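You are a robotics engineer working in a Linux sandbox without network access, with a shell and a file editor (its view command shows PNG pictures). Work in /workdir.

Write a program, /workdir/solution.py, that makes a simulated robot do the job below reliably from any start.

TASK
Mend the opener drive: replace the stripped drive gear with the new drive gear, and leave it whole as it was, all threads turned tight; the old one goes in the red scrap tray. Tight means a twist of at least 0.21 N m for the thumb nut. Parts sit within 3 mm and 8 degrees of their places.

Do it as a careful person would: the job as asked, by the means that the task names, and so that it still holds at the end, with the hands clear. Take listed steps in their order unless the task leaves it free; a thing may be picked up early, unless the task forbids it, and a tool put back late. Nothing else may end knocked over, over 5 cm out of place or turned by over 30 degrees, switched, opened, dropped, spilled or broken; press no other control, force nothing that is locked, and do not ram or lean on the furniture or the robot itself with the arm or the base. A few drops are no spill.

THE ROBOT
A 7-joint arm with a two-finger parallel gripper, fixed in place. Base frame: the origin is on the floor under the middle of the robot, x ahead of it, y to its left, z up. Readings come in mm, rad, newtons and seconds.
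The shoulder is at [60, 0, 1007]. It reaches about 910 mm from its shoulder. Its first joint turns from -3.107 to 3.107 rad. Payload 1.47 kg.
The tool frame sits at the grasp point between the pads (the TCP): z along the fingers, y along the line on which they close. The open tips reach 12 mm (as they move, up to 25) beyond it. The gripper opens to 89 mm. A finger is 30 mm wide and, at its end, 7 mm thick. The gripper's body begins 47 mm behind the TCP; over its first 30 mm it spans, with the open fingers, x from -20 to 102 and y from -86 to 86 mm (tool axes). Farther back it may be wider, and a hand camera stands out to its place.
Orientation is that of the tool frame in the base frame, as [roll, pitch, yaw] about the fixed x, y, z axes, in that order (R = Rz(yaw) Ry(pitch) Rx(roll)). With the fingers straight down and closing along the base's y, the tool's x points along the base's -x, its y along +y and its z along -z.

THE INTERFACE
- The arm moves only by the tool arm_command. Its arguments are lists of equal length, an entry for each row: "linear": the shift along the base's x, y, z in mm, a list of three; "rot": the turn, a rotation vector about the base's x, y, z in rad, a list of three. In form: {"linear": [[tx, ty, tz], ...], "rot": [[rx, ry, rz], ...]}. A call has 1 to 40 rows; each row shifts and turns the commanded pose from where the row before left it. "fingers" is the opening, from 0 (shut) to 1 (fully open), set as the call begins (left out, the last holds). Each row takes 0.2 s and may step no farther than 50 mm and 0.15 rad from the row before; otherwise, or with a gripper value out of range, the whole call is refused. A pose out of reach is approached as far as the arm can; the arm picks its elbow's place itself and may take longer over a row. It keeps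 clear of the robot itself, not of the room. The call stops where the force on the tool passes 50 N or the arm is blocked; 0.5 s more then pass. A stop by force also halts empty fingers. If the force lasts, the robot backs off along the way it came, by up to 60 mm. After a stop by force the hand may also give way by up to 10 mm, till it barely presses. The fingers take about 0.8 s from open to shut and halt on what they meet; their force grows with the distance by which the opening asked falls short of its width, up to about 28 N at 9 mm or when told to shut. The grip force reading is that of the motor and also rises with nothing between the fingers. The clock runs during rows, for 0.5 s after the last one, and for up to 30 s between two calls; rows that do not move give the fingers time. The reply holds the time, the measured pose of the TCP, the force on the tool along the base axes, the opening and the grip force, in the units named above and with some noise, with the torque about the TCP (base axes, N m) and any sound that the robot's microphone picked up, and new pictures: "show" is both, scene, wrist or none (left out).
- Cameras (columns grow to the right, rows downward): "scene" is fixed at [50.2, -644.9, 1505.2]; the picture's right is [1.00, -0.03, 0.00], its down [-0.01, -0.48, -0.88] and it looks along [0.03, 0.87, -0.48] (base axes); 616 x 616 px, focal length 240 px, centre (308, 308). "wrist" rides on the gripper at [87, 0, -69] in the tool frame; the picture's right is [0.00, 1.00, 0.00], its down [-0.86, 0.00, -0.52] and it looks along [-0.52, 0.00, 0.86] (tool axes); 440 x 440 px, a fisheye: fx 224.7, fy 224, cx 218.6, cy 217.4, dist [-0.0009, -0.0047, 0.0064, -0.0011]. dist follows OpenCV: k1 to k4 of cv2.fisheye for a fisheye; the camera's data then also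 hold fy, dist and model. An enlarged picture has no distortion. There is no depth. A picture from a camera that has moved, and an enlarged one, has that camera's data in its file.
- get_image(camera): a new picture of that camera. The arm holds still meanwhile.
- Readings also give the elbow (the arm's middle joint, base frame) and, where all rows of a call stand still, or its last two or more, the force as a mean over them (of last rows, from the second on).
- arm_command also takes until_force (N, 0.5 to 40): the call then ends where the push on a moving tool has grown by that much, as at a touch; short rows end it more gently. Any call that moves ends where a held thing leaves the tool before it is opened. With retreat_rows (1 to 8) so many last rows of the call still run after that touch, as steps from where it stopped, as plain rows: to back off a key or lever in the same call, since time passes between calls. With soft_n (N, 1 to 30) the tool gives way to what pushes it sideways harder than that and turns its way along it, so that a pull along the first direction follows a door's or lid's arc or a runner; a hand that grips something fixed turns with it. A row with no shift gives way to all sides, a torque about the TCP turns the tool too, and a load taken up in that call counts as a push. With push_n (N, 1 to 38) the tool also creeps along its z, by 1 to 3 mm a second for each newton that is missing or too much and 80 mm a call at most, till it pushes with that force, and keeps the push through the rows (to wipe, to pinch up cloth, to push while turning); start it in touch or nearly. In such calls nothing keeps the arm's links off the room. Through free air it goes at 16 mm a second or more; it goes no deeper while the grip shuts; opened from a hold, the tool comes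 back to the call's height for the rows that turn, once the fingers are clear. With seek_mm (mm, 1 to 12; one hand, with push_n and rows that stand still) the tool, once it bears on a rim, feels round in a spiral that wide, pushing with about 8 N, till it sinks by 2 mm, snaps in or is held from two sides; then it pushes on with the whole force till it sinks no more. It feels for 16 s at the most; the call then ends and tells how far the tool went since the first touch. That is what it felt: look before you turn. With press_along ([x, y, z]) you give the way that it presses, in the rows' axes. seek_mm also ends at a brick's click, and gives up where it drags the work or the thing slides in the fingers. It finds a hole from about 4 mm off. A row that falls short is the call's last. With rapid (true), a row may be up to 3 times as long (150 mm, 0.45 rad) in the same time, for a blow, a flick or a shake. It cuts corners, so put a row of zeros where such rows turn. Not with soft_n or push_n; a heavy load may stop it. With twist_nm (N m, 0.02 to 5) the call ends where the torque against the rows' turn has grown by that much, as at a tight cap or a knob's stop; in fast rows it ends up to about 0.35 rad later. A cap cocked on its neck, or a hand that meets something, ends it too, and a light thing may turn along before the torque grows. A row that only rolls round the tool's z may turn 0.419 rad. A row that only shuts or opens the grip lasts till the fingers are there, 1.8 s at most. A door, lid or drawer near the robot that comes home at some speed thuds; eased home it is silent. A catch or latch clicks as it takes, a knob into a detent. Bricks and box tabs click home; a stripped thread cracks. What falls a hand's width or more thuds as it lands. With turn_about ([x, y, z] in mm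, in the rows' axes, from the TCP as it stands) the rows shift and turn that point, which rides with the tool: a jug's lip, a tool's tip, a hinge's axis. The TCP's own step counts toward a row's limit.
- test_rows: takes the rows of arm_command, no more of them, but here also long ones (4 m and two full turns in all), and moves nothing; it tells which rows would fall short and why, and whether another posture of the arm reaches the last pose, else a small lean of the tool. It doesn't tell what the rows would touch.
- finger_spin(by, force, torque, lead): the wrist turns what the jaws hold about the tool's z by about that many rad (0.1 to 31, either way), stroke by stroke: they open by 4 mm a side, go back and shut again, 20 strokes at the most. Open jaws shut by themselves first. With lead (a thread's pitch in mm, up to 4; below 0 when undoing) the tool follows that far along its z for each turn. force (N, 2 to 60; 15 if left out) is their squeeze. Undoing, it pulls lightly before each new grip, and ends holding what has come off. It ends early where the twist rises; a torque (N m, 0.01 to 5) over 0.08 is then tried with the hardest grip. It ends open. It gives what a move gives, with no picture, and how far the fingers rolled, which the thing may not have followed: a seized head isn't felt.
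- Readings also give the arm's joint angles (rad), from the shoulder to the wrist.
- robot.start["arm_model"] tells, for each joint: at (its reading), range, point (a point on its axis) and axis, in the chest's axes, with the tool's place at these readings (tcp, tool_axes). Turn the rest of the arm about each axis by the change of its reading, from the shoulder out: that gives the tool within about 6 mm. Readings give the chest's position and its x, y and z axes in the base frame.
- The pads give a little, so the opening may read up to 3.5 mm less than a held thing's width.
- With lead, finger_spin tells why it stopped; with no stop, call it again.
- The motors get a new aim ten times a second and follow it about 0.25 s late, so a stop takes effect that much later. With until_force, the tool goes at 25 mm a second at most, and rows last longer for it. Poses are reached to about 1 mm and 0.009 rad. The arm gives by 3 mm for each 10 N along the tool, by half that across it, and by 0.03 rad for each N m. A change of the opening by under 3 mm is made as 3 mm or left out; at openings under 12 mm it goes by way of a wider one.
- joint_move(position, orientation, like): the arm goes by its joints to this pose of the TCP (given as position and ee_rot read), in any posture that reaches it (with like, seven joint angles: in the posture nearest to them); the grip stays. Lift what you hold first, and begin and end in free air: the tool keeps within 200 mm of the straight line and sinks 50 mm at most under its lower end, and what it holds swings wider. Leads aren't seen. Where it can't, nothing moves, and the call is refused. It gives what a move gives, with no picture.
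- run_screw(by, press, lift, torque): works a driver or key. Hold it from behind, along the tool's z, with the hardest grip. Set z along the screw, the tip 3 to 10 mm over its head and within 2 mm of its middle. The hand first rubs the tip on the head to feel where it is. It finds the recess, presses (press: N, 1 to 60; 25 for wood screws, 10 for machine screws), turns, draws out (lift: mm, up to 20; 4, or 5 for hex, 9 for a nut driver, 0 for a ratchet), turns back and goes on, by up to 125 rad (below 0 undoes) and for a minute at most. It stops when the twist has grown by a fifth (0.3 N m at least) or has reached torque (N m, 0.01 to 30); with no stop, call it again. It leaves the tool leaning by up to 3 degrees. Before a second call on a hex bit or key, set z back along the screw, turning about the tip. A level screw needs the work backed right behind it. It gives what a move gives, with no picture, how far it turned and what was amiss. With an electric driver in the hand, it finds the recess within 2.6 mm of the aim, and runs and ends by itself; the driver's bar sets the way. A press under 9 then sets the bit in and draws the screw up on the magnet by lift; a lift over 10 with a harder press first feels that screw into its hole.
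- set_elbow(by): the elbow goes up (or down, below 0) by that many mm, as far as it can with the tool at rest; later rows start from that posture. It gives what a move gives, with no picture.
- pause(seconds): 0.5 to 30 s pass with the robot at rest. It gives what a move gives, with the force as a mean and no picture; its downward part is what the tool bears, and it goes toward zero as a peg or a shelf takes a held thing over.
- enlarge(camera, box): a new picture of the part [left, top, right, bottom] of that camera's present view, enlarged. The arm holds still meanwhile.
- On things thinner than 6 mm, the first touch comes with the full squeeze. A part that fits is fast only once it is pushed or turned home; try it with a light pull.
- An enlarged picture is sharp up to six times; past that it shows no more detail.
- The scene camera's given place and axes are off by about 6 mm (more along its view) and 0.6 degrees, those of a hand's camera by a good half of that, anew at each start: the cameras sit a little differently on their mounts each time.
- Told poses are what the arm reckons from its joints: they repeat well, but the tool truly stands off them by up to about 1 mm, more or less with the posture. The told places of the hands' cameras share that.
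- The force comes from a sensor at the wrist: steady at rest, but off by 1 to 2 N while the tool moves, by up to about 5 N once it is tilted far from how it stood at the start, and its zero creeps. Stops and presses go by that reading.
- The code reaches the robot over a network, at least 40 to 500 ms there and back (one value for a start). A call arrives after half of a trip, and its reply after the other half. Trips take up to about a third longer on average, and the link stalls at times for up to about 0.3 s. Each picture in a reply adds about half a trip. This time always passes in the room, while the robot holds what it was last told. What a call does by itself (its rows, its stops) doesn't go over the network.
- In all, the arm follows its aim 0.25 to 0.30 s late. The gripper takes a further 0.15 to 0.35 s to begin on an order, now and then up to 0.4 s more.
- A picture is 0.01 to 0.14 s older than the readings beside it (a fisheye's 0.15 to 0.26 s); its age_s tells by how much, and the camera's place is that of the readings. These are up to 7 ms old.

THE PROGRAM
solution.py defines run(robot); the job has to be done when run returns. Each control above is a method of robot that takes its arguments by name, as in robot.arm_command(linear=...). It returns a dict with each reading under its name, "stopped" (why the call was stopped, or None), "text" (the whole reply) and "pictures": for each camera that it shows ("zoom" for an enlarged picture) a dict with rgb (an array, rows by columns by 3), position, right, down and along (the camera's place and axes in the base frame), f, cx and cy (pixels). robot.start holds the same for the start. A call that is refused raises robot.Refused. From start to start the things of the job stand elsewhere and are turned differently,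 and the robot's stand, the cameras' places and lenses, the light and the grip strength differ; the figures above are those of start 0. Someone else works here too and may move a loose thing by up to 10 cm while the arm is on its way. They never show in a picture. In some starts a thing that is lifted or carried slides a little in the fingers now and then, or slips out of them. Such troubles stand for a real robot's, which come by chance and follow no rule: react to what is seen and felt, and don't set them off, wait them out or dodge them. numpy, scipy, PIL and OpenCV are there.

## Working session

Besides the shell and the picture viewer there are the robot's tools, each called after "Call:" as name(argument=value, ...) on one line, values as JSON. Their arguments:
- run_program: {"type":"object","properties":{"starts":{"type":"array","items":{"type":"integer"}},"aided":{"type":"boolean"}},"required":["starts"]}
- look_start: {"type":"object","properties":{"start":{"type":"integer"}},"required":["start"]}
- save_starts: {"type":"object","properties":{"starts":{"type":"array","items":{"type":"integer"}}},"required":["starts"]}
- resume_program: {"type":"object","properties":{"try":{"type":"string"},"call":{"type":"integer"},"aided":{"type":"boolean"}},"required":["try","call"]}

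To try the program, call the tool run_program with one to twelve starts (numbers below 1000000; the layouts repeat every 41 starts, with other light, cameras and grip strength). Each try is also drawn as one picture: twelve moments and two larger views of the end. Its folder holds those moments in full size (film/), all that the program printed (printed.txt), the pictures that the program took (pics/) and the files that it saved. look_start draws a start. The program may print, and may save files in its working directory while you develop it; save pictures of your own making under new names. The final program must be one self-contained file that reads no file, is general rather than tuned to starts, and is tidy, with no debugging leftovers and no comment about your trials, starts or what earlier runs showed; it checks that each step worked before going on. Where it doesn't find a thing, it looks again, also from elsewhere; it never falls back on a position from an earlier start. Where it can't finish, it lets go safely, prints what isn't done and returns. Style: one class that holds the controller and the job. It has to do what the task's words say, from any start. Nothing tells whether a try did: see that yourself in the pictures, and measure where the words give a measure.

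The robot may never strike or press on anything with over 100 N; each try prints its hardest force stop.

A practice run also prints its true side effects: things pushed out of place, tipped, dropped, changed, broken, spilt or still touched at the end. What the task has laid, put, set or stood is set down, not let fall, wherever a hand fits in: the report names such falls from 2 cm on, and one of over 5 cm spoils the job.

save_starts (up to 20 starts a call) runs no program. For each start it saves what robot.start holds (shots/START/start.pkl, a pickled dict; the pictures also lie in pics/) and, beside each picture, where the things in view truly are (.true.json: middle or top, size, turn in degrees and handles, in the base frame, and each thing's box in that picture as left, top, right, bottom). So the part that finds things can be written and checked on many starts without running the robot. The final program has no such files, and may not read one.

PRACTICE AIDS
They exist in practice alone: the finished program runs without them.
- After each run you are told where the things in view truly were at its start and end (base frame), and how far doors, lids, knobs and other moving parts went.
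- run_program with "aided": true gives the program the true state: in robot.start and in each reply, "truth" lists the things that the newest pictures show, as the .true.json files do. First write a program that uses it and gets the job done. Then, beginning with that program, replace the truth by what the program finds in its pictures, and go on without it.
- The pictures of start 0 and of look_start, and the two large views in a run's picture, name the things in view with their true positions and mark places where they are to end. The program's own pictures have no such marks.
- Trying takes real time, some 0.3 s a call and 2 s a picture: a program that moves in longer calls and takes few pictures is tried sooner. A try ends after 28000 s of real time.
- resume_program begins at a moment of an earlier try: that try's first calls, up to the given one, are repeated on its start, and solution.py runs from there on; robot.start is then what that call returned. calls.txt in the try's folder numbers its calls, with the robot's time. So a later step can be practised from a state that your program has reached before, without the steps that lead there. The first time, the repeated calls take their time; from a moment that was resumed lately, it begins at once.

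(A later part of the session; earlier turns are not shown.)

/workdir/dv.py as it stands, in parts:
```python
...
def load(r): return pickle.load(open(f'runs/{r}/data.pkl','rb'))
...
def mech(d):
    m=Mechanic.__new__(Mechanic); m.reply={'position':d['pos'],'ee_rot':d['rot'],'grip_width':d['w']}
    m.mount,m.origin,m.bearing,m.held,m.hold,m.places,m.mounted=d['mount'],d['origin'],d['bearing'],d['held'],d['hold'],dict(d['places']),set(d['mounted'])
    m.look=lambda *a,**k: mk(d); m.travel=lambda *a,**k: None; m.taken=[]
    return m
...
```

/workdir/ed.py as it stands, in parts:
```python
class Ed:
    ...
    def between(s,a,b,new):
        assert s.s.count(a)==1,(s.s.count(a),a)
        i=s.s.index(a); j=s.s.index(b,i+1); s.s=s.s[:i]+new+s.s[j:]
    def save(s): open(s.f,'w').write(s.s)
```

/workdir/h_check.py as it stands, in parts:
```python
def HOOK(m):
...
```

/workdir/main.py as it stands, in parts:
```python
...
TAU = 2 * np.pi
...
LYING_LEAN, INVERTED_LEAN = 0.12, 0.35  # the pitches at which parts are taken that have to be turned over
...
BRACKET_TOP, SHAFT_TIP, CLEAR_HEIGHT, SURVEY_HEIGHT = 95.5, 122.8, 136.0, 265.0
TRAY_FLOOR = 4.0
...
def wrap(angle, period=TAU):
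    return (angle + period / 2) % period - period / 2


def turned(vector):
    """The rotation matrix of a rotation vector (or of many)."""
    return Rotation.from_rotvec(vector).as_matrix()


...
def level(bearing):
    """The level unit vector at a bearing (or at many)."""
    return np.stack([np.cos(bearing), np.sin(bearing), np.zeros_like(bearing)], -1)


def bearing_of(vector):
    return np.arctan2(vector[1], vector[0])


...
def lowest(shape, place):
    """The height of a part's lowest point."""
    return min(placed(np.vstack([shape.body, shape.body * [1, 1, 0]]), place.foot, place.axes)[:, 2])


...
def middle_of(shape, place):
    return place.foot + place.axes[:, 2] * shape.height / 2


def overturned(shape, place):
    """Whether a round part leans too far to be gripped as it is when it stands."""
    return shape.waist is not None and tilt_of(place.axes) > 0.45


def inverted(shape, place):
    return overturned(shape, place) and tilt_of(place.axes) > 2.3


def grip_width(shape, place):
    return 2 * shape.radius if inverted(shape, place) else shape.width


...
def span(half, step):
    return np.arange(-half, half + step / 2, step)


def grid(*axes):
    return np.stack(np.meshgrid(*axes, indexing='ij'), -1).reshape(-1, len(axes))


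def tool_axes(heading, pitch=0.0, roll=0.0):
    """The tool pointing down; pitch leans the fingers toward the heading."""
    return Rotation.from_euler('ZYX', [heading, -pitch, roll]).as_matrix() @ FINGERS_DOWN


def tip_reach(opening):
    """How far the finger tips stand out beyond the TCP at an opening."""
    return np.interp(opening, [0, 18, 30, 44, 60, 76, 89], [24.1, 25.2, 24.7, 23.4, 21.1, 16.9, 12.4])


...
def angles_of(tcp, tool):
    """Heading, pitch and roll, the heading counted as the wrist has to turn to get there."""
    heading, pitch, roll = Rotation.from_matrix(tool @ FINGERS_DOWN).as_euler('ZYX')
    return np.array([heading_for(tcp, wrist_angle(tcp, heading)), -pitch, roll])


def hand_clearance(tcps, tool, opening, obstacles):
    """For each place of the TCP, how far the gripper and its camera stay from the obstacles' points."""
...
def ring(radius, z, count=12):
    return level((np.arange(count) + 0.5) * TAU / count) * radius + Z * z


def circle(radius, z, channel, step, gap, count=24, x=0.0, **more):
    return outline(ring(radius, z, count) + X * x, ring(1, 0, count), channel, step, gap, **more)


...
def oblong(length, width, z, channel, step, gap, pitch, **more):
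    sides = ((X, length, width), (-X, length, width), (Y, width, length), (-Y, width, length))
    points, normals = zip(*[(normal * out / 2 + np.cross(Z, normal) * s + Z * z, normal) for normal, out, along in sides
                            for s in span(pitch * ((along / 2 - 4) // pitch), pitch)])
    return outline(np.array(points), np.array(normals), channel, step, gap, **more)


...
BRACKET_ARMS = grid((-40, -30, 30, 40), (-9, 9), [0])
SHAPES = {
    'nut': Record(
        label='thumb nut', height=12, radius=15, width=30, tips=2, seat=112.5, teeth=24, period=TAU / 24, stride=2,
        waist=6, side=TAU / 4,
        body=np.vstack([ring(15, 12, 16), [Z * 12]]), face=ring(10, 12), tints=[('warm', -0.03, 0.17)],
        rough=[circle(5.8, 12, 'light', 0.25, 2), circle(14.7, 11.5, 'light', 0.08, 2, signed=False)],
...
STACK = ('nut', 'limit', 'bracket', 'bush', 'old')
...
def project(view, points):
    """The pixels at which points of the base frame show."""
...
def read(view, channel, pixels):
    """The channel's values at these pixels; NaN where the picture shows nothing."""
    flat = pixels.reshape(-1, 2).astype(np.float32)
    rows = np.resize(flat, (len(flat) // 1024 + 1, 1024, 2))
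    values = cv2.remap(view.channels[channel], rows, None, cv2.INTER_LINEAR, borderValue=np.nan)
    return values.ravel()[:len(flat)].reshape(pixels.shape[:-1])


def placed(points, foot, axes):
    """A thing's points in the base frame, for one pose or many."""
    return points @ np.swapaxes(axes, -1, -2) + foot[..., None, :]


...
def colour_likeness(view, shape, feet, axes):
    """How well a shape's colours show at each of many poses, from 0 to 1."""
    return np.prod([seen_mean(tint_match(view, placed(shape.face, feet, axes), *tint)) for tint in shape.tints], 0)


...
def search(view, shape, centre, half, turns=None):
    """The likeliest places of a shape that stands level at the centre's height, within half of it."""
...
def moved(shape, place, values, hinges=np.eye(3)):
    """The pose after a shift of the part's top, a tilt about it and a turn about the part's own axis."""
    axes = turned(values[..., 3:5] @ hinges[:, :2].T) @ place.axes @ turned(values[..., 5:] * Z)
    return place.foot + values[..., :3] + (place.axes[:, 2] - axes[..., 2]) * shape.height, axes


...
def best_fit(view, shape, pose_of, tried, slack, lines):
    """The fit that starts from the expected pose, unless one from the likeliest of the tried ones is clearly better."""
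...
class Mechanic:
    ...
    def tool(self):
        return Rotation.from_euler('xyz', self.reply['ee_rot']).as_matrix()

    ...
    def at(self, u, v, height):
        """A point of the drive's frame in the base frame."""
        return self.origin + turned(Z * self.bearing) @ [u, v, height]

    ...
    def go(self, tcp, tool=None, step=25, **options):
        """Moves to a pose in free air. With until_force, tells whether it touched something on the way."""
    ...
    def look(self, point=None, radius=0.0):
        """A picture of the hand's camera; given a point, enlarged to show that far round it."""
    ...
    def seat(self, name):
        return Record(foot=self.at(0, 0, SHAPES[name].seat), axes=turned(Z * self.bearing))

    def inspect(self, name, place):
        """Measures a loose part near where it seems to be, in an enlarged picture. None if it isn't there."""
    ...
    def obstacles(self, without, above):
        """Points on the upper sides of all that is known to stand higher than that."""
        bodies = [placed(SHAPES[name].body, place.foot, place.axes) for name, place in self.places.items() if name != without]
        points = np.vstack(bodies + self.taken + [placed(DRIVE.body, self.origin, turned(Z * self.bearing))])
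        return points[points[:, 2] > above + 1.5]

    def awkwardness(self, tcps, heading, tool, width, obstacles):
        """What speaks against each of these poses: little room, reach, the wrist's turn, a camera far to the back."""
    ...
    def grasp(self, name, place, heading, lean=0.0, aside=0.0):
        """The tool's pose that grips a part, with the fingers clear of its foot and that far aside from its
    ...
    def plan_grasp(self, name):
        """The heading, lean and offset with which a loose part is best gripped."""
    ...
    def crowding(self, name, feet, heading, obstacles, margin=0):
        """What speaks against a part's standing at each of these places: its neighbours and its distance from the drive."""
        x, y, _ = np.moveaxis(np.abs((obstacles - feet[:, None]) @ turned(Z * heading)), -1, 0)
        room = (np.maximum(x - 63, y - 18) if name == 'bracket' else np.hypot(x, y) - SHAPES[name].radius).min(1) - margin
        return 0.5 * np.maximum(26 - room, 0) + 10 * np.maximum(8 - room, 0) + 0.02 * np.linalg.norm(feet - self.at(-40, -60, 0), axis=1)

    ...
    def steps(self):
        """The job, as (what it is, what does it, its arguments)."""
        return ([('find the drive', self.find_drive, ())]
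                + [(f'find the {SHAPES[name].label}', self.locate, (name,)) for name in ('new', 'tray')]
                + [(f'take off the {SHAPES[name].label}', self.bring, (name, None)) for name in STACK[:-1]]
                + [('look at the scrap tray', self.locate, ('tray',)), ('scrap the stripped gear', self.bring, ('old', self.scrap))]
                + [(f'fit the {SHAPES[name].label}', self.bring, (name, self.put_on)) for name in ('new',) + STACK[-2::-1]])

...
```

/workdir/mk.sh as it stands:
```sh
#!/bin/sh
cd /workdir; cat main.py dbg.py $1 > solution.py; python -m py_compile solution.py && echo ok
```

```bash
cd /workdir; cat > x3.py <<'E'
import glob,os,re
n=0
for r in sorted(glob.glob('runs/0*')):
    f=r+'/log.txt' if os.path.exists(r+'/log.txt') else r+'/printed.txt'
    if not os.path.exists(f): continue
    L=open(f).read().split('\n')
    if not any('> bring' in l for l in L): continue
    n+=1
    for i,l in enumerate(L):
        if 'left the tool' in l and not any('HOOK' in x for x in L[i-3:i+1]):
            m=re.search(r't(\d+) (\[[^\]]*\])',l); row=re.search(r'in row (\d+)',l)
            rec=[x.strip() for x in L[i:i+6] if '> recover' in x]
            out=[x.strip() for x in L[i:i+120] if re.search(r'< (inspect|on_shaft) ',x)]
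            print(r[5:],m.group(2),'row',row and row.group(1),rec and rec[0][9:20],'|',out and re.sub(r'\s+',' ',out[0])[:20],out and out[0][-28:])
print(n)
E
python x3.py
```

```text
019_start0 [  0.     0.   -86.01] row 6  (limit)  t | < inspect P([393.88  w -0.4 tilt 0.0 vs 0 cpu 0.3
020_start23 [  0.     0.   136.22] row 13  (bush)  t4 | < inspect P([487.93  w -3.9 tilt 0.0 vs 0 cpu 0.2
020_start23 [  0.     0.   136.42] row 8  (bush)  t4 | < inspect P([478.1 4 w -0.0 tilt 0.0 vs 0 cpu 0.2
020_start5 [  0.     0.   136.81] row 11  (bush)  t4 | < inspect P([246.14  w -3.0 tilt 1.1 vs 0 cpu 0.2
021_start1 [116.37 -63.66   0.  ] row 4  (nut)  t51 | < inspect P([575.34  aw 0.4 tilt 0.0 vs 0 cpu 0.2
021_start11 [-127.89  -37.97    0.33] row 5  (nut)  t20 | < inspect None TRUE  6.0, 746.0] tilt 180 cpu 0.2
022_start8 [167.13  -1.72   0.12] row 8  (bush)  t4 | < inspect P([150.98  aw 9.4 tilt 0.0 vs 0 cpu 0.2
022_start8 [  0.    0.  136.1] row 11  (limit)  t | < inspect P([271.04  w -0.1 tilt 0.0 vs 0 cpu 0.2
023_start51 [-128.09  -37.83    0.  ] row 5  (nut)  t20 | < inspect P([327.33  w -0.4 tilt 0.0 vs 0 cpu 0.2
023_start51 [  0.   0. -38.] row 8  (limit)  t | < inspect P([342.72  aw 1.8 tilt 0.0 vs 0 cpu 0.2
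025_start42 [-21.04  73.73   0.  ] row 20  (nut)  t28 | < inspect P([568.71  w -1.0 tilt 0.0 vs 0 cpu 0.2
025_start42 [ -57.22 -188.7     0.  ] row 13  (bracket)  | < inspect P([ 593.95  -90.0 tilt 0.0 vs 0 cpu 0.2
025_start57 [0. 0. 6.] row 4  (nut)  t17 | < on_shaft P([381.64 aw 0.4 tilt 1.7 vs 0 cpu 0.2
026_start66 [  0.     0.   136.52] row 10  (nut)  t35 | < inspect P([328.32  aw 0.0 tilt 0.0 vs 0 cpu 0.2
027_start15 [-145.15  127.3     0.42] row 10  (nut)  t20 | < inspect P([510.65  w -0.2 tilt 0.0 vs 0 cpu 0.2
027_start16 [  0.     0.   137.23] row 15  (bracket)  | < inspect None TRUE  9.0, 759.0] tilt 167 cpu 0.2
027_start25 [-0.05  0.   -0.41] row 1  (nut)  t20 | < on_shaft P([452.97 w -0.3 tilt 1.3 vs 0 cpu 0.1
028_start28 [ 0.    0.   90.29] row 8  (old)  t34 | < on_shaft P([311.24 w -0.2 tilt 0.8 vs 0 cpu 0.1
028_start28 [  0.    0.  135.3] row 11  (new)  t40 | < inspect P([357.37  w -0.1 tilt 0.0 vs 0 cpu 0.2
028_start56 [   1.58 -174.64    0.35] row 9  (bush)  t3 | < inspect P([ 665.44 w -4.2 tilt 0.0 vs 0 cpu 0.3
56
```

```bash
cd /workdir; cp main.py main_v6.py; awk 'length>120{print NR": "$0}' main.py; cat ed.py; cat h_place.py | head -50
```

```text
247:         exact=[oblong(126, 36, 10, 'warm', 0.1, 0.8, 2, wall=10), circle(11.75, 10, 'light', 0.1, 0.6, 40, signed=False),
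248:                circle(4.25, 10, 'light', 0.1, 0.6, x=-50, signed=False), circle(4.25, 10, 'light', 0.1, 0.6, x=50, signed=False)]),
250:         label='bronze bushing', height=14, radius=14, width=22, tips=4.3, seat=82.5, teeth=0, period=TAU / 16, stride=1.5,
279:     height=BRACKET_TOP, radius=100, period=TAU / 2, stride=4, face=BRACKET_ARMS + Z * BRACKET_TOP, tints=[('warm', -0.45, 0.28)],
282:     rough=[oblong(126, 36, BRACKET_TOP, 'warm', 0.2, 6, 9, wall=10), oblong(160, 120, 18, 'warm', -0.15, 8, 14, wall=18)],
283:     exact=[oblong(125.9, 35.9, BRACKET_TOP, 'warm', 0.1, 0.8, 2, wall=10), circle(4.1, SHAFT_TIP, 'light', -0.25, 0.6, 72)])
326:     view.channels = {'light': np.log((r + g + b) / 3 + 15), 'warm': (r - b) / (r + b + 20), 'red': (r - g) / (r + g + 20)}
390:     scores = np.hstack([[likeness(view, shape.rough, some, axes) * colour_likeness(view, shape, some, axes) for axes in turns]
440:     return np.concatenate([((project(edges.view, placed(edges.points, foot, axes)) - edges.pixels) * edges.across).sum(1)
522:     left, middle, right = (read(view, 'light', project(view, placed(line + Y * y, place.foot, place.axes @ turned(np.outer(turns, Z)))))
684:             half = int(np.clip(camera.lens['f'] * np.arctan(radius / np.linalg.norm(point_then - camera.eye)), size / 12 + 1, size / 3))
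686:             picture = self.robot.enlarge(camera='wrist', box=[x - half, y - half, x + half, y + half])['pictures']['zoom']
791:         return any(np.linalg.norm(place.foot - other.foot) < 9 for label, other in self.places.items() if label not in (name, 'tray'))
873:         view = self.look(self.at(0, 0, (shape.seat + SHAFT_TIP) / 2 + 5), shape.radius + 12 + (SHAFT_TIP - shape.seat) / 4)
876:         fit = best_fit(view, shape, lambda values: moved(shape, seat, values), tried, [0.4, 0.4, 5, 0.03, 0.03, 0.3], shape.rough + shape.exact[:1])
903:         bodies = [placed(SHAPES[name].body, place.foot, place.axes) for name, place in self.places.items() if name != without]
984:         """What speaks against a part's standing at each of these places: its neighbours and its distance from the drive."""
986:         room = (np.maximum(x - 63, y - 18) if name == 'bracket' else np.hypot(x, y) - SHAPES[name].radius).min(1) - margin
987:         return 0.5 * np.maximum(26 - room, 0) + 10 * np.maximum(8 - room, 0) + 0.02 * np.linalg.norm(feet - self.at(-40, -60, 0), axis=1)
1003:             kept = feet[np.argmin(self.crowding('bracket', feet, self.bearing, obstacles) + 0.05 * (feet @ -level(self.bearing)))]
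1008:                 feet = placed(grid(span(18, 6), span(18, 6), [TRAY_FLOOR]), self.places['tray'].foot, self.places['tray'].axes)
1121:         """Lowers the held part along the shaft to that height, easing it free where it binds. Tells whether it got there."""
1201:         self.go(*self.grasp('nut', Record(foot=self.at(0, 0, height), axes=np.eye(3)), angles_of(self.aim, self.aim_tool)[0]), step=6)
1320:                 + [('look at the scrap tray', self.locate, ('tray',)), ('scrap the stripped gear', self.bring, ('old', self.scrap))]
1321:                 + [(f'fit the {SHAPES[name].label}', self.bring, (name, self.put_on)) for name in ('new',) + STACK[-2::-1]])
class Ed:
    def __init__(s,f='main.py'): s.f=f; s.s=open(f).read()
    def __call__(s,a,b,n=1):
        assert s.s.count(a)==n,(s.s.count(a),a)
        s.s=s.s.replace(a,b)
    def between(s,a,b,new):
        assert s.s.count(a)==1,(s.s.count(a),a)
        i=s.s.index(a); j=s.s.index(b,i+1); s.s=s.s[:i]+new+s.s[j:]
    def save(s): open(s.f,'w').write(s.s)


def _put(m, name, u, v):
    """Drops a part from 6 mm at an awkward place, then lets the program fetch it."""
    _log('HOOK put', name, u, v)
    try:
        m.locate(name)
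        if not m.pick(name): return
        m.measure_hold()
        foot, obstacles = m.at(u, v, 0), m.obstacles(name, m.origin[2])
        def cost(h, p):
            tcp, tool = m.carrying(foot, h, p)
            return m.awkwardness(tcp[None], h, tool, m.hold.width, obstacles)[0] + 30 * abs(p)
        c, h, p = min((cost(h, p), h, p) for h in m.bearing + np.arange(32) * TAU / 32 for p in (0, -.15, .15, -.3, .3))
        _log('HOOK cost', c, h - m.bearing, p)
        m.travel(*m.carrying(foot, h, p)); m.go(*m.carrying(foot + Z * 50, h, p), step=15, until_force=8)
        m.go(*m.carrying(foot + Z * 2, h, p), step=5, until_force=6)
        _log('HOOK joints', m.reply['joint angles'], m.reply['elbow'])
        m.release()
    except InterruptedError:
        _log('HOOK slip'); m.recover(name)
    m.bring(name, None)
    _log('HOOK done', name, m.reply['joint angles'], m.reply['elbow'])

def HOOK(m):
    s = m.steps()
    k = int(m.robot.start['pictures']['wrist']['rgb'].astype(int).sum()) % 3
    spots = [[(13, -77), (-40, -88), (98, 10)], [(50, -79), (-98, -30), (0, -95)], [(-20, -76), (100, -40), (70, 80)]][k]
    T = lambda name, n: [('x', _put, (m, name) + spots[n])]
    m.steps = lambda: s[:4] + T('nut', 0) + T('nut', 1) + T('nut', 2) + s[4:5] + T('limit', 0) + T('limit', 1) + [('x', m.bring, ('limit', m.put_on)), s[-1]]
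```

```bash
cd /workdir; cat > e6.py <<'E'
from ed import Ed
rep=Ed()
rep('''# Each part: its size, the width at which it is gripped, the finger tips' height over its foot, its seat on
# the drive, the turn after which it looks the same, the step of a search for it, points on its upper side,
# points on its face with their colours (channel, value, tolerance), and outlines for finding it and for measuring it.
''','''# The fields of a shape:
#   width, tips   the width at which it is gripped, and the finger tips' height over its foot
#   waist, side   for a round part, its height for a grip upside down, and the tilt at which it lies on its side
#   seat, period  its foot's height on the drive, and the turn after which it looks the same
#   stride, body  the step of a search for it, and points on its upper side
#   face, tints   points on its face, and their colours as (channel, value, tolerance)
#   rough, exact  outlines for finding it and for measuring it
''')
rep('''        exact=[oblong(126, 36, 10, 'warm', 0.1, 0.8, 2, wall=10), circle(11.75, 10, 'light', 0.1, 0.6, 40, signed=False),
               circle(4.25, 10, 'light', 0.1, 0.6, x=-50, signed=False), circle(4.25, 10, 'light', 0.1, 0.6, x=50, signed=False)]),
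''','''        exact=[oblong(126, 36, 10, 'warm', 0.1, 0.8, 2, wall=10),
               circle(11.75, 10, 'light', 0.1, 0.6, 40, signed=False),
               *(circle(4.25, 10, 'light', 0.1, 0.6, x=x, signed=False) for x in (-50, 50))]),
''')
rep('''seat=82.5, teeth=0, period=TAU / 16, stride=1.5,
        waist=1.5, side=1.83,
        body=np.vstack([ring(14, 3, 16), ring(11, 14)]),
''','''seat=82.5, teeth=0, period=TAU / 16,
        stride=1.5, waist=1.5, side=1.83, body=np.vstack([ring(14, 3, 16), ring(11, 14)]),
''')
rep('''LYING = {
''','''# The parts that may come to lie on their side.
LYING = {
''')
rep('''    height=BRACKET_TOP, radius=100, period=TAU / 2, stride=4, face=BRACKET_ARMS + Z * BRACKET_TOP, tints=[('warm', -0.45, 0.28)],
''','''    height=BRACKET_TOP, radius=100, period=TAU / 2, stride=4,
    face=BRACKET_ARMS + Z * BRACKET_TOP, tints=SHAPES['bracket'].tints,
''')
rep('''9, wall=10), oblong(160, 120, 18, 'warm', -0.15''','''9, wall=10),
           oblong(160, 120, 18, 'warm', -0.15''')
rep('''2, wall=10), circle(4.1, SHAFT_TIP''','''2, wall=10),
           circle(4.1, SHAFT_TIP''')
rep('''    view.channels = {'light': np.log((r + g + b) / 3 + 15), 'warm': (r - b) / (r + b + 20), 'red': (r - g) / (r + g + 20)}
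''','''    view.channels = {'light': np.log((r + g + b) / 3 + 15), 'warm': (r - b) / (r + b + 20),
                     'red': (r - g) / (r + g + 20)}
''')
rep('''colour_likeness(view, shape, some, axes) for axes in turns]
                        for some in''','''colour_likeness(view, shape, some, axes)
                         for axes in turns] for some in''')
rep('''    return np.concatenate([((project(edges.view, placed(edges.points, foot, axes)) - edges.pixels) * edges.across).sum(1)
                           for edges in found])
''','''    return np.concatenate([((project(edges.view, placed(edges.points, foot, axes)) - edges.pixels) * edges.across)
                           for edges in found]).sum(1)
''')
rep('''    turns = np.arange(16) * TAU / 32
    line = grid(np.r_[-22:-15, 16:23], [0], [21])
    left, middle, right = (read(view, 'light', project(view, placed(line + Y * y, place.foot, place.axes @ turned(np.outer(turns, Z)))))
                           for y in (-2.5, 0, 2.5))
    return place.axes @ turned(Z * turns[np.argmax(np.nansum(np.clip(np.minimum(left, right) - middle, 0, 0.5), 1))])
''','''    turns = place.axes @ turned(np.outer(np.arange(16) * TAU / 32, Z))
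    line = grid(np.r_[-22:-15, 16:23], [0], [21])
    left, middle, right = (read(view, 'light', project(view, placed(line + Y * y, place.foot, turns)))
                           for y in (-2.5, 0, 2.5))
    return turns[np.argmax(np.nansum(np.clip(np.minimum(left, right) - middle, 0, 0.5), 1))]
''')
rep('''            half = int(np.clip(camera.lens['f'] * np.arctan(radius / np.linalg.norm(point_then - camera.eye)), size / 12 + 1, size / 3))
''','''            angle = np.arctan(radius / np.linalg.norm(point_then - camera.eye))
            half = int(np.clip(camera.lens['f'] * angle, size / 12 + 1, size / 3))
''')
rep('''            picture = self.robot.enlarge(camera='wrist', box=[x - half, y - half, x + half, y + half])['pictures']['zoom']
''','''            box = [x - half, y - half, x + half, y + half]
            picture = self.robot.enlarge(camera='wrist', box=box)['pictures']['zoom']
''')
rep('''        return any(np.linalg.norm(place.foot - other.foot) < 9 for label, other in self.places.items() if label not in (name, 'tray'))
''','''        others = [other.foot for label, other in self.places.items() if label not in (name, 'tray')]
        return any(np.linalg.norm(place.foot - foot) < 9 for foot in others)
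''')
rep('''        view = self.look(self.at(0, 0, (shape.seat + SHAFT_TIP) / 2 + 5), shape.radius + 12 + (SHAFT_TIP - shape.seat) / 4)
        tilts = span(0.1, 0.1)
        tried = grid([0], [0], np.arange(-2, SHAFT_TIP + 2 - shape.seat), tilts, tilts, [0])
        fit = best_fit(view, shape, lambda values: moved(shape, seat, values), tried, [0.4, 0.4, 5, 0.03, 0.03, 0.3], shape.rough + shape.exact[:1])
''','''        way, tilts = SHAFT_TIP - shape.seat, span(0.1, 0.1)
        view = self.look(seat.foot + Z * (way / 2 + 5), shape.radius + 12 + way / 4)
        tried = grid([0], [0], np.arange(-2, way + 2), tilts, tilts, [0])
        fit = best_fit(view, shape, lambda values: moved(shape, seat, values), tried, [0.4, 0.4, 5, 0.03, 0.03, 0.3],
                       shape.rough + shape.exact[:1])
''')
rep('''        bodies = [placed(SHAPES[name].body, place.foot, place.axes) for name, place in self.places.items() if name != without]
''','''        bodies = [placed(SHAPES[name].body, place.foot, place.axes)
                  for name, place in self.places.items() if name != without]
''')
rep('''        """What speaks against a part's standing at each of these places: its neighbours and its distance from the drive."""
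''','''        """What speaks against a part's standing at each of these places: near neighbours, a long way to the drive."""
''')
rep('''        room = (np.maximum(x - 63, y - 18) if name == 'bracket' else np.hypot(x, y) - SHAPES[name].radius).min(1) - margin
        return 0.5 * np.maximum(26 - room, 0) + 10 * np.maximum(8 - room, 0) + 0.02 * np.linalg.norm(feet - self.at(-40, -60, 0), axis=1)
''','''        gaps = np.maximum(x - 63, y - 18) if name == 'bracket' else np.hypot(x, y) - SHAPES[name].radius
        room, way = gaps.min(1) - margin, np.linalg.norm(feet - self.at(-40, -60, 0), axis=1)
        return 0.5 * np.maximum(26 - room, 0) + 10 * np.maximum(8 - room, 0) + 0.02 * way
''')
rep('''            kept = feet[np.argmin(self.crowding('bracket', feet, self.bearing, obstacles) + 0.05 * (feet @ -level(self.bearing)))]
''','''            costs = self.crowding('bracket', feet, self.bearing, obstacles) - 0.05 * feet @ level(self.bearing)
            kept = feet[np.argmin(costs)]
''')
rep('''                feet = placed(grid(span(18, 6), span(18, 6), [TRAY_FLOOR]), self.places['tray'].foot, self.places['tray'].axes)
''','''                tray = self.places['tray']
                feet = placed(grid(span(18, 6), span(18, 6), [TRAY_FLOOR]), tray.foot, tray.axes)
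''')
rep('''        """Lowers the held part along the shaft to that height, easing it free where it binds. Tells whether it got there."""
''','''        """Slides the held part down the shaft to that height, easing it where it binds. Tells whether it got there."""
''')
rep('''        self.go(*self.grasp('nut', Record(foot=self.at(0, 0, height), axes=np.eye(3)), angles_of(self.aim, self.aim_tool)[0]), step=6)
''','''        place = Record(foot=self.at(0, 0, height), axes=np.eye(3))
        self.go(*self.grasp('nut', place, angles_of(self.aim, self.aim_tool)[0]), step=6)
''')
rep.between('''        return ([('find the drive', self.find_drive, ())]''','''    def withdraw''','''        label = {name: shape.label for name, shape in SHAPES.items()}
        return [('find the drive', self.find_drive, ()),
                *((f'find the {label[name]}', self.locate, (name,)) for name in ('new', 'tray')),
                *((f'take off the {label[name]}', self.bring, (name, None)) for name in STACK[:-1]),
                ('look at the scrap tray', self.locate, ('tray',)),
                ('scrap the stripped gear', self.bring, ('old', self.scrap)),
                *((f'fit the {label[name]}', self.bring, (name, self.put_on)) for name in ('new', *STACK[-2::-1]))]

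''')
rep('''        except (RuntimeError, self.robot.Refused) as trouble:''','''        except (RuntimeError, ValueError, self.robot.Refused) as trouble:''')
# leaning parts may be taken askew
rep('''            if turning and abs(level(heading + TAU / 4) @ up) > 0.1:
                continue
''','''            askew = abs(level(heading + TAU / 4) @ up) * turning
            if askew > 0.1 and abs(up[2]) < 0.7:
                continue
''')
rep('''+ 0.5 * abs(aside) + 8 * misses
''','''+ 0.5 * abs(aside)
                cost += 8 * misses + 40 * askew
''')
rep('''                options.append((cost, heading, lean, aside))''','''                options.append((cost, heading, lean, aside))''')
rep('''                if name == 'bracket' or abs(up[2]) < 0.9:
                    heading += wrap(bearing_of(place.axes[:, 0] if name == 'bracket' else up) - heading, TAU / 2)
''','''                if name == 'bracket' or abs(up[2]) < 0.7:
                    heading += wrap(bearing_of(place.axes[:, 0] if name == 'bracket' else up) - heading, TAU / 2)
''')
rep('''        """Notes that the part is now in the hand, where the jaws have centred it."""
        place = self.places.pop(name)
        self.mounted.discard(name)
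        self.held = name
        self.hold = Record(foot=self.tool.T @ (place.foot - self.tcp) * [1, 0, 1], axes=self.tool.T @ place.axes,
                           width=grip_width(SHAPES[name], place))
''','''        """Notes that the part is now in the hand, where the jaws have centred and squared it."""
        shape, place = SHAPES[name], self.places.pop(name)
        self.mounted.discard(name)
        axes = self.tool.T @ place.axes
        axes = turned(np.cross(Y, axes[:, 2]) * np.arctan2(axes[1, 2], np.hypot(*axes[::2, 2])) / np.hypot(*axes[::2, 2])) @ axes
        foot = self.tool.T @ (middle_of(shape, place) - self.tcp) * [1, 0, 1] - axes[:, 2] * shape.height / 2
        self.held, self.hold = name, Record(foot=foot, axes=axes, width=grip_width(shape, place))
''')
rep('''        axes = turned(np.cross(Y, axes[:, 2]) * np.arctan2(axes[1, 2], np.hypot(*axes[::2, 2])) / np.hypot(*axes[::2, 2])) @ axes
''','''        axes = turned(np.cross(Y, axes[:, 2]) * np.tan(np.arcsin(axes[1, 2]))) @ axes
''')
rep.save()
E
python e6.py; awk 'length>120{print NR": "$0}' main.py
python - <<'E'
from main import *
for a in (0.0,0.2,0.6,0.75):
  for b in (0,0.5,2.5):
    axes=turned(Y*b)@turned(X*a)
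    r=turned(np.cross(Y, axes[:, 2]) * np.tan(np.arcsin(axes[1, 2]))) @ axes
    r2=turned(np.cross(Y, axes[:, 2]) * np.arcsin(axes[1, 2])/np.hypot(*axes[::2,2])) @ axes
    print(a,b,axes[:,2].round(3),r[:,2].round(3),r2[:,2].round(3))
E
```

```text
0.0 0 [0. 0. 1.] [0. 0. 1.] [0. 0. 1.]
0.0 0.5 [0.479 0.    0.878] [0.479 0.    0.878] [0.479 0.    0.878]
0.0 2.5 [ 0.598  0.    -0.801] [ 0.598  0.    -0.801] [ 0.598  0.    -0.801]
0.2 0 [ 0.    -0.199  0.98 ] [ 0.    -0.001  1.   ] [0. 0. 1.]
0.2 0.5 [ 0.47  -0.199  0.86 ] [ 0.479 -0.001  0.878] [ 0.479 -0.     0.878]
0.2 2.5 [ 0.587 -0.199 -0.785] [ 0.598 -0.001 -0.801] [ 0.598 -0.    -0.801]
0.6 0 [ 0.    -0.565  0.825] [ 0.    -0.035  0.999] [ 0. -0.  1.]
0.6 0.5 [ 0.396 -0.565  0.724] [ 0.479 -0.035  0.877] [ 0.479 -0.     0.878]
0.6 2.5 [ 0.494 -0.565 -0.661] [ 0.598 -0.035 -0.801] [ 0.598 -0.    -0.801]
0.75 0 [ 0.    -0.682  0.732] [ 0.    -0.068  0.998] [ 0. -0.  1.]
0.75 0.5 [ 0.351 -0.682  0.642] [ 0.478 -0.068  0.876] [ 0.479 -0.     0.878]
0.75 2.5 [ 0.438 -0.682 -0.586] [ 0.597 -0.068 -0.799] [ 0.598 -0.    -0.801]
```

```bash
cd /workdir; python - <<'E'
from ed import Ed
rep=Ed()
rep('''        axes = self.tool.T @ place.axes
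        axes = turned(np.cross(Y, axes[:, 2]) * np.tan(np.arcsin(axes[1, 2]))) @ axes
''','''        up = self.tool.T @ place.axes[:, 2]
        axes = turned(np.cross(Y, up) * np.arcsin(up[1]) / np.hypot(up[0], up[2])) @ self.tool.T @ place.axes
''')
rep.save()
E
cat > mkres.py <<'E'
import sys,pickle,numpy as np
from dv import load
run,k,first=sys.argv[1],int(sys.argv[2]),int(sys.argv[3])
last=sys.argv[4] if len(sys.argv)>4 else ''
d=load(run)[k]
A=lambda a:'np.array(%s)'%np.asarray(a).tolist()
s='\n\ndef HOOK(m):\n    m.mount, m.origin, m.bearing = %s, %s, %r\n'%(A(d['mount']),A(d['origin']),float(d['bearing']))
s+='    m.places = {%s}\n'%', '.join('%r: Record(foot=%s, axes=%s, score=0.8)'%(n,A(p.foot),A(p.axes)) for n,p in d['places'].items())
s+='    m.mounted = %r\n    s = m.steps()\n    m.steps = lambda: s[%d:%s]\n'%(set(d['mounted']),first,last)
s+='    m.robot.start = dict(m.robot.start, **START)\n'
st=d
open('h_res.py','w').write(s)
E
grep -n "robot.start" main.py; ls shots | head -3; sed -n 1,12p runs/027_start19/calls.txt; ls runs/027_start19/pics | head
```

```text
542:        self.robot, self.reply = robot, robot.start
688:            start = self.robot.start
725:        pictures, tcp, tool = self.robot.start['pictures'], self.tcp, self.tool
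0
1
10
1 2.3 s joint_move
2 3.5 s pause
3 3.7 s get_image
4 7.7 s arm_command
5 8.8 s pause
6 9.0 s enlarge
7 10.6 s arm_command
8 11.8 s pause
9 12.0 s enlarge
10 13.6 s arm_command
11 14.8 s pause
12 15.0 s enlarge
000_scene.json
000_scene.png
000_wrist.json
000_wrist.png
003_wrist.json
003_wrist.png
007_zoom.json
007_zoom.png
010_zoom.json
010_zoom.png
```

```bash
cd /workdir; grep get_image runs/027_start19/calls.txt | head -20; grep -nE "\* view (2[0-9]|3[0-9])|> sight|> recover|< recover" runs/027_start19/log.txt | sed -n 1,50p | cut -c1-120
```

```text
3 3.7 s get_image
38 45.6 s get_image
42 48.7 s get_image
180 257.8 s get_image
204 290.5 s get_image
229 325.5 s get_image
235 328.5 s get_image
240 339.0 s get_image
264 368.1 s get_image
287 401.6 s get_image
312 434.6 s get_image
337 469.4 s get_image
358 498.8 s get_image
384 535.1 s get_image
390 538.1 s get_image
393 546.6 s get_image
399 549.5 s get_image
404 559.9 s get_image
410 562.7 s get_image
413 568.9 s get_image
37:  > sight (new, [ 481.2  423.5 1005.7], 300, (0))  t44 call 36
48:  > sight (tray, [ 481.3  423.5 1005.5], 300, (0))  t47 call 40
174:  > recover (nut)  t218 call 149
179:      > sight (nut, [325.58 499.07 877.26], 110, (0, 30, 65, 100))  t224 call 153
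191:  < recover None  cpu 0.2
215:  > recover (limit)  t240 call 165
219:      > sight (limit, [374.68 429.49 876.6 ], 110, (0, 30, 65, 100))  t245 call 168
230:          * view 20
234:          * view 21
238:          * view 22
242:          * view 23
246:      > sight_lying (limit, [374.68 429.49 876.6 ], 110)  t246 call 175
247:        * view 24
252:      > sight (limit, [ 482.   424.4 1006.1], 300, (0, 30, 65, 100))  t256 call 178
253:        * view 25
259:          * view 26
263:          * view 27
267:          * view 28
272:  < recover None  cpu 2.2
282:        * view 29
292:    > sight (limit, [385.85 488.2  757.26], 110, (0, 30, 65, 100))  t278 call 192
293:      * view 30
299:        * view 31
303:        * view 32
307:        * view 33
311:        * view 34
315:        * view 35
319:    > sight_lying (limit, [385.85 488.2  757.26], 110)  t279 call 199
320:      * view 36
325:    > sight (limit, [ 481.1  423.3 1006.1], 300, (0, 30, 65, 100))  t289 call 202
326:      * view 37
332:        * view 38
336:        * view 39
364:    > sight (limit, [381.38 492.45 749.44], 110, (0, 30, 65, 100))  t313 call 217
391:    > sight_lying (limit, [381.38 492.45 749.44], 110)  t314 call 224
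397:    > sight (limit, [ 481.6  425.1 1005.3], 300, (0, 30, 65, 100))  t324 call 227
424:    > sight_lying (limit, [ 481.6  425.1 1005.3], 200)  t325 call 234
431:    > sight (limit, [ 411.2  494.1 1005.7], 300, (0, 30, 65, 100))  t338 call 238
469:    > sight (limit, [381.75 492.35 749.36], 110, (0, 30, 65, 100))  t356 call 252
496:    > sight_lying (limit, [381.75 492.35 749.36], 110)  t357 call 259
502:    > sight (limit, [ 482.   424.2 1005.8], 300, (0, 30, 65, 100))  t367 call 262
537:    > sight (limit, [382.02 491.34 749.17], 110, (0, 30, 65, 100))  t390 call 276
564:    > sight_lying (limit, [382.02 491.34 749.17], 110)  t391 call 283
569:    > sight (limit, [ 481.9  424.3 1006. ], 300, (0, 30, 65, 100))  t400 call 285
608:    > sight (limit, [381.81 492.01 747.51], 110, (0, 30, 65, 100))  t422 call 300
635:    > sight_lying (limit, [381.81 492.01 747.51], 110)  t423 call 307
641:    > sight (limit, [ 480.8  424.5 1005.9], 300, (0, 30, 65, 100))  t433 call 310
681:    > sight (limit, [381.52 491.36 749.35], 110, (0, 30, 65, 100))  t458 call 326
708:    > sight_lying (limit, [381.52 491.36 749.35], 110)  t459 call 333
713:    > sight (limit, [ 480.4  424.  1005.4], 300, (0, 30, 65, 100))  t468 call 335
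```

```bash
cd /workdir; sed -i "/START/d" mkres.py; python mkres.py 027_start19 37 4 6 && ./mk.sh h_res.py
```

```text
ok
```

Call:
resume_program(try="027_start19", call=204, aided=true)

```text
start 19: the program ran to its end; ended at 691 s after 284 calls; force stops 0; side effects: none; picture: runs/030_start19/film.png
truly, at the start (base frame, mm): new drive gear middle [553.0, 450.0, 758.0], turned -59.0 degrees; shaft bracket middle [453.0, 537.0, 830.0], turned -45.0 degrees; limit gear middle [453.0, 537.0, 844.0], turned -45.0 degrees; thumb nut middle [453.0, 537.0, 858.0], turned -45.0 degrees; stripped drive gear middle [453.0, 537.0, 804.0], turned -45.0 degrees; scrap top [267.0, 595.0, 744.0], turned -43.0 degrees; red scrap tray middle [267.0, 595.0, 755.0], turned -43.0 degrees
truly, at the end (base frame, mm): new drive gear middle [553.0, 450.0, 758.0], turned -59.0 degrees; bronze bushing middle [453.0, 537.0, 829.0], turned -45.0 degrees; shaft bracket middle [453.0, 537.0, 830.0], turned -45.0 degrees; limit gear middle [385.0, 495.0, 755.0], turned -66.0 degrees; thumb nut middle [362.0, 489.0, 746.0], turned -141.0 degrees; stripped drive gear middle [453.0, 537.0, 804.0], turned -45.0 degrees; scrap top [267.0, 595.0, 744.0], turned -43.0 degrees; red scrap tray middle [267.0, 595.0, 755.0], turned -43.0 degrees
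Stopped: the limit gear could not be brought to its place. Not done: take off the limit gear, take off the shaft bracket.
END t 690.4 calls 284 views 136
```

```bash
cd /workdir; grep -E "< plan_grasp|< approach|until_force|fingers, 0.00|< pick|< inspect P" runs/030_start19/log.txt | sed 's/  */ /g' | cut -c1-170 | head -50
```

```text
 < inspect P([383.16 491.63 747.92] yaw 2.6 tilt 28.1 sc 0.60) ERR [ 0.8 -0.4 -0.02] yaw 2.1 tilt 28.1 vs 34 cpu 0.2
 < plan_grasp (0.26, 0.12, 0.00) cpu 0.1
 < inspect P([381.37 492.19 749.41] yaw -47.1 tilt 34.4 sc 0.86) ERR [-0.2 0.06 1.01] yaw -2.6 tilt 34.4 vs 34 cpu 0.2
 < approach (0.26, 0.12, 0.00) cpu 0.2
 . 11 t308 [ -0.07 0.82 -48.9 ] [0. 0. 0.] ((until_force, 8)) -> [391.2, 497.3, 797.8] F [-0.2, -0.9, 1.8] T -0.01 w 43.7 q7 -2.091 q3 0.401 stopped in row 8: the force o
 < pick False cpu 0.2
 < inspect P([382.84 492.9 750.62] yaw 2.7 tilt 17.0 sc 0.58) ERR [-1.07 0.95 3.27] yaw 2.2 tilt 17.0 vs 34 cpu 0.2
 < plan_grasp (0.64, 0.12, -5.00) cpu 0.3
 < inspect P([380.84 492.12 749.5 ] yaw -57.1 tilt 35.3 sc 0.75) ERR [-0.65 0.14 1.03] yaw 9.9 tilt 35.3 vs 34 cpu 0.2
 < plan_grasp (0.22, 0.24, 0.00) cpu 0.1
 < inspect P([381.3 491.46 749.51] yaw -66.0 tilt 34.8 sc 0.72) ERR [-0.26 -0.48 1.08] yaw 1.0 tilt 34.8 vs 34 cpu 0.2
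 < approach (0.22, 0.24, 0.00) cpu 0.7
 . 30 t335 [ 0.34 -0.66 -49.99] [0. 0. 0.] ((until_force, 8)) -> [391.1, 495.0, 796.1] F [-0.5, -1.1, 1.9] T -0.01 w 43.7 q7 -1.89 q3 0.375 stopped in row 8: the force on
 < pick False cpu 0.7
 < inspect P([380.77 497.51 755.53] yaw 3.0 tilt 19.4 sc 0.57) ERR [-2.72 3.64 8.07] yaw 2.5 tilt 19.4 vs 34 cpu 0.2
 < plan_grasp (0.59, 0.00, -5.00) cpu 0.3
 < inspect P([381.29 492.42 749.37] yaw -66.6 tilt 34.2 sc 0.88) ERR [-0.28 0.28 0.98] yaw 0.4 tilt 34.2 vs 34 cpu 0.2
 < plan_grasp (0.19, 0.24, 0.00) cpu 0.1
 < inspect P([381.57 491.84 749.4 ] yaw -66.3 tilt 34.3 sc 0.71) ERR [-0.02 -0.19 1.01] yaw 0.7 tilt 34.3 vs 34 cpu 0.2
 < approach (0.19, 0.24, 0.00) cpu 0.8
 . 48 t361 [ 0.28 -0.51 -49.97] [0. 0. 0.] ((until_force, 8)) -> [389.6, 497.0, 796.1] F [-0.4, -0.9, 1.6] T -0.01 w 43.7 q7 -1.838 q3 0.398 stopped in row 9: the force o
 < pick False cpu 0.8
 < inspect P([385.59 488.62 756.71] yaw 1.1 tilt 29.7 sc 0.67) ERR [ 3.48 -3.58 8.66] yaw 0.6 tilt 29.7 vs 34 cpu 0.2
 < plan_grasp (1.38, 0.24, 0.00) cpu 0.1
 < inspect P([381.1 492.27 749.32] yaw -66.6 tilt 34.0 sc 0.92) ERR [-0.52 0.17 0.95] yaw 0.4 tilt 34.0 vs 34 cpu 0.2
 < approach (1.38, 0.24, 0.00) cpu 0.3
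 . 72 t391 [ -4.14 3.92 -57.54] [0. 0. 0.] ((until_force, 8)) -> [386.1, 492.6, 795.3] F [-1.7, -0.8, 1.2] T 0.01 w 43.3 q7 2.478 q3 -0.103 stopped in row 10: the force o
 < pick False cpu 0.3
 < inspect P([381.17 492.07 748.4 ] yaw 0.9 tilt 30.1 sc 0.67) ERR [-0.9 -0.16 0.32] yaw 0.4 tilt 30.1 vs 34 cpu 0.2
 < plan_grasp (1.37, 0.12, 0.00) cpu 0.1
 < inspect P([381.26 492.06 749.33] yaw -66.5 tilt 34.1 sc 0.90) ERR [-0.34 -0.07 0.96] yaw 0.5 tilt 34.1 vs 34 cpu 0.2
 < approach (1.37, 0.12, 0.00) cpu 0.3
 . 97 t428 [ 0.43 0.33 -49.22] [ 0. -0. -0.] ((until_force, 8)) -> [383.8, 495.3, 781.1] F [-0.9, -0.4, 1.3] T -0.02 w 44.1 q7 2.417 q3 -0.463 stopped in row 10: the forc
 < pick False cpu 0.3
 < inspect P([385.58 487.97 757.58] yaw 1.2 tilt 30.6 sc 0.67) ERR [ 3.55 -4.12 9.46] yaw 0.7 tilt 30.6 vs 34 cpu 0.2
 < plan_grasp (0.42, 0.12, 0.00) cpu 0.1
 < approach None cpu 0.2
 < pick False cpu 0.2
 < inspect P([386.26 487.52 758.43] yaw 1.0 tilt 30.0 sc 0.71) ERR [ 4.16 -4.61 10.36] yaw 0.5 tilt 30.0 vs 34 cpu 0.2
 < plan_grasp (0.42, 0.12, 0.00) cpu 0.1
 < approach None cpu 0.2
 < pick False cpu 0.2
 < inspect P([383.41 505.98 756.08] yaw -80.0 tilt 90.0 sc 0.57) ERR [-1.2 5.1 1.08] yaw 9.5 tilt 90.0 vs 34 cpu 0.2
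 < plan_grasp (1.75, 0.35, 0.00) cpu 0.0
 < approach None cpu 0.1
 < pick False cpu 0.1
 < inspect P([385.59 487.98 757.64] yaw 0.9 tilt 31.1 sc 0.66) ERR [ 3.64 -4.2 9.49] yaw 0.4 tilt 31.1 vs 34 cpu 0.2
 < plan_grasp (0.40, 0.12, 0.00) cpu 0.1
 < approach None cpu 0.2
 < pick False cpu 0.2
```

```bash
cd /workdir; python - <<'E'
from ed import Ed
rep=Ed()
rep('''            return middle - tool[:, 2] * (reach - min(room, 7)), tool
''','''            return middle + level(heading) * aside - tool[:, 2] * (reach - min(room, 7)), tool
''')
rep('''        up, turning = place.axes[:, 2], overturned(shape, place)
''','''        up, turning = place.axes[:, 2], overturned(shape, place)
        sideways = abs(up[2]) < 0.7
''')
rep('''            if askew > 0.1 and abs(up[2]) < 0.7:''','''            if sideways and askew > 0.1:''')
rep('''[0] if turning else span(10, 5)''','''[0] if sideways else span(10, 5)''')
rep.save()
E
cat > x4.py <<'E'
from dv import *
d=load('027_start19')[41]; m=mech(d); m.misses=[]
up=np.array([0.55,0.1,0.83]); 
m.places['limit']=m.inspect('limit',m.places['limit']); p=m.places['limit']; print(p.foot,p.axes[:,2], bearing_of(p.axes[:,2])-m.bearing, (middle_of(SHAPES['limit'],p)-m.origin)@turned(Z*m.bearing))
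print({n:(q.foot-m.origin)@turned(Z*m.bearing) for n,q in m.places.items()})
ob=m.obstacles('limit',lowest(SHAPES['limit'],p))
for h in np.arange(16)*TAU/16:
    best=[]
    for lean,aside in grid((0,-.12,.12,-.24,.24,-.35,.35),span(10,5)):
        tcp,tool=m.grasp('limit',p,m.bearing+h,lean,aside)
        best.append((round(hand_clearance(tcp[None],tool,44,ob)[0],1),lean,aside,round(m.awkwardness(tcp[None],m.bearing+h,tool,32,ob)[0])))
    print(round(np.degrees(h)),max(best))
g=m.plan_grasp('limit'); print(np.degrees(g[0]-m.bearing),g)
E
python x4.py
```

```text
[381.38 492.45 749.44] [0.56 0.1  0.82] 0.9600178107767521 [-16.44 -78.11  15.64]
{'bracket': array([ 0. ,  0. , 85.5]), 'bush': array([ 0. ,  0. , 82.5]), 'old': array([ 0. ,  0. , 46.5]), 'new': array([132.47,   9.04,   0.16]), 'tray': array([-171.89,  -91.57,    0.  ]), 'nut': array([-28.98, -98.  ,  -0.06]), 'limit': array([-19.05, -81.83,   9.06])}
0 (np.float64(-17.8), np.float64(0.0), np.float64(10.0), 111)
22 (np.float64(-10.8), np.float64(0.35), np.float64(-10.0), 76)
45 (np.float64(-5.1), np.float64(0.35), np.float64(-10.0), 48)
68 (np.float64(-2.8), np.float64(0.0), np.float64(-10.0), 43)
90 (np.float64(-2.5), np.float64(0.35), np.float64(-5.0), 1047)
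112 (np.float64(-2.2), np.float64(0.24), np.float64(-10.0), 1046)
135 (np.float64(-4.3), np.float64(0.35), np.float64(-10.0), 50)
158 (np.float64(-7.5), np.float64(0.35), np.float64(-10.0), 60)
180 (np.float64(-17.8), np.float64(0.0), np.float64(10.0), 111)
202 (np.float64(-18.8), np.float64(0.0), np.float64(10.0), 116)
225 (np.float64(-8.2), np.float64(-0.35), np.float64(10.0), 63)
247 (np.float64(-3.4), np.float64(-0.35), np.float64(10.0), 39)
270 (np.float64(-2.5), np.float64(-0.35), np.float64(5.0), 34)
292 (np.float64(-6.0), np.float64(-0.35), np.float64(10.0), 52)
315 (np.float64(-17.3), np.float64(-0.12), np.float64(10.0), 108)
338 (np.float64(-10.5), np.float64(-0.35), np.float64(10.0), 74)
77.50496881489677 (np.float64(0.5684615551122492), np.float64(0.12), np.float64(-10.0))
```

```bash
cd /workdir; python - <<'E'
from ed import Ed
rep=Ed()
rep.between('''    def grasp(self''','''    def hold_pitch''','''    def grasp(self, name, place, heading, lean=0.0, aside=0.0, higher=0.0):
        """The tool's pose that grips a part, with the fingers clear of its foot (upside down, across its waist),
        or that much aside and higher."""
        shape, up = SHAPES[name], place.axes[:, 2]
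        tool = tool_axes(heading, lean)
        if overturned(shape, place):
            if inverted(shape, place):
                middle = place.foot + up * shape.waist - tool[:, 0] * 17 * lean
            else:
                middle = place.foot + up * (shape.tips + 2.5) + tool[:, 0] * 15 * (up @ tool[:, 0])
            tips = middle + tool[:, 2] * min(middle[2] - lowest(shape, place) - 1 - 15 * abs(np.sin(lean)), 7)
        else:
            tool = turned(np.cross(Z, up)) @ tool
            tips = place.foot + up * (shape.tips + 15 * abs(np.sin(lean)))
        return tips + level(heading) * aside + Z * higher - tool[:, 2] * tip_reach(grip_width(shape, place)), tool

    def plan_grasp(self, name):
        """The heading, lean and offsets with which a loose part is best gripped."""
        shape, place = SHAPES[name], self.places[name]
        up, turning = place.axes[:, 2], overturned(shape, place)
        obstacles, options = self.obstacles(name, lowest(shape, place)), []
        liked_lean = INVERTED_LEAN if inverted(shape, place) else LYING_LEAN * turning
        if turning:
            liked = bearing_of(-up) if up[2] > -0.995 else self.bearing
        else:
            liked = self.bearing if name in ('old', 'new', 'nut') else bearing_of(place.axes[:, 0])
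        variants = grid((0, -0.12, 0.12, -0.24, 0.24, -0.35, 0.35), span(10, 5) if up[2] > 0.7 else [0],
                        (0, 6) if turning and up[2] > 0.7 else [0])
        for heading in liked + np.arange(0, TAU, TAU / 2 if name == 'bracket' else TAU / 32):
            askew = abs(level(heading + TAU / 4) @ up) * turning
            if askew > 0.1 and up[2] < 0.7:
                continue
            misses = sum(abs(wrap(heading - missed)) < 0.5 for missed in self.misses)
            dislike = abs(wrap(heading - liked)) + 8 * misses + 20 * askew
            for lean, aside, higher in variants:
                tcp, tool = self.grasp(name, place, heading, lean, aside, higher)
                cost = self.awkwardness(tcp[None], heading, tool, grip_width(shape, place), obstacles)[0]
                cost += dislike + 60 * abs(lean - liked_lean) + 0.5 * abs(aside) + higher
                options.append((cost, heading, lean, aside, higher))
        if min(options)[0] > 1000:
            raise RuntimeError(f'the {shape.label} lies out of reach')
        return min(options)[1:]

''')
rep('''            last, (heading, lean, aside) = self.places[name], self.plan_grasp(name)
            tcp, tool = self.grasp(name, last, heading, lean, aside)
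''','''            last, (heading, *variant) = self.places[name], self.plan_grasp(name)
            tcp, tool = self.grasp(name, last, heading, *variant)
''')
rep('''                return heading, lean, aside
''','''                return heading, *variant
''')
rep.save()
E
sed -i 's/for lean,aside in grid((0,-.12,.12,-.24,.24,-.35,.35),span(10,5))/for lean,aside,hi in grid((0,-.12,.12,-.24,.24,-.35,.35),span(10,5),(0,6))/; s/h,lean,aside)/h,lean,aside,hi)/; s/,lean,aside,round/,lean,aside,hi,round/' x4.py; python x4.py | sed 's/np.float64//g'
```

```text
[381.38 492.45 749.44] [0.56 0.1  0.82] 0.9600178107767521 [-16.44 -78.11  15.64]
{'bracket': array([ 0. ,  0. , 85.5]), 'bush': array([ 0. ,  0. , 82.5]), 'old': array([ 0. ,  0. , 46.5]), 'new': array([132.47,   9.04,   0.16]), 'tray': array([-171.89,  -91.57,    0.  ]), 'nut': array([-28.98, -98.  ,  -0.06]), 'limit': array([-19.05, -81.83,   9.06])}
0 ((-11.8), (0.0), (10.0), (6.0), 81)
22 ((-7.6), (0.35), (-10.0), (6.0), 60)
45 ((-1.3), (0.35), (-10.0), (6.0), 29)
68 ((1.3), (0.35), (-10.0), (6.0), 22)
90 ((1.9), (0.35), (0.0), (6.0), 1025)
112 ((0.1), (0.35), (-5.0), (6.0), 1034)
135 ((-1.3), (0.35), (-10.0), (6.0), 35)
158 ((-7.5), (0.35), (-10.0), (6.0), 60)
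180 ((-11.8), (0.0), (10.0), (6.0), 81)
202 ((-14.2), (-0.35), (10.0), (6.0), 93)
225 ((-7.9), (-0.35), (10.0), (6.0), 61)
247 ((0.9), (-0.35), (10.0), (6.0), 17)
270 ((1.2), (-0.35), (10.0), (6.0), 16)
292 ((-6.0), (-0.35), (10.0), (0.0), 52)
315 ((-15.7), (-0.35), (10.0), (6.0), 101)
338 ((-7.5), (-0.35), (10.0), (6.0), 59)
66.25496881489678 ((0.3721120142628873), (0.35), (-10.0), (6.0))
```

```bash
cd /workdir; ./mk.sh h_res.py
```

```text
ok
```

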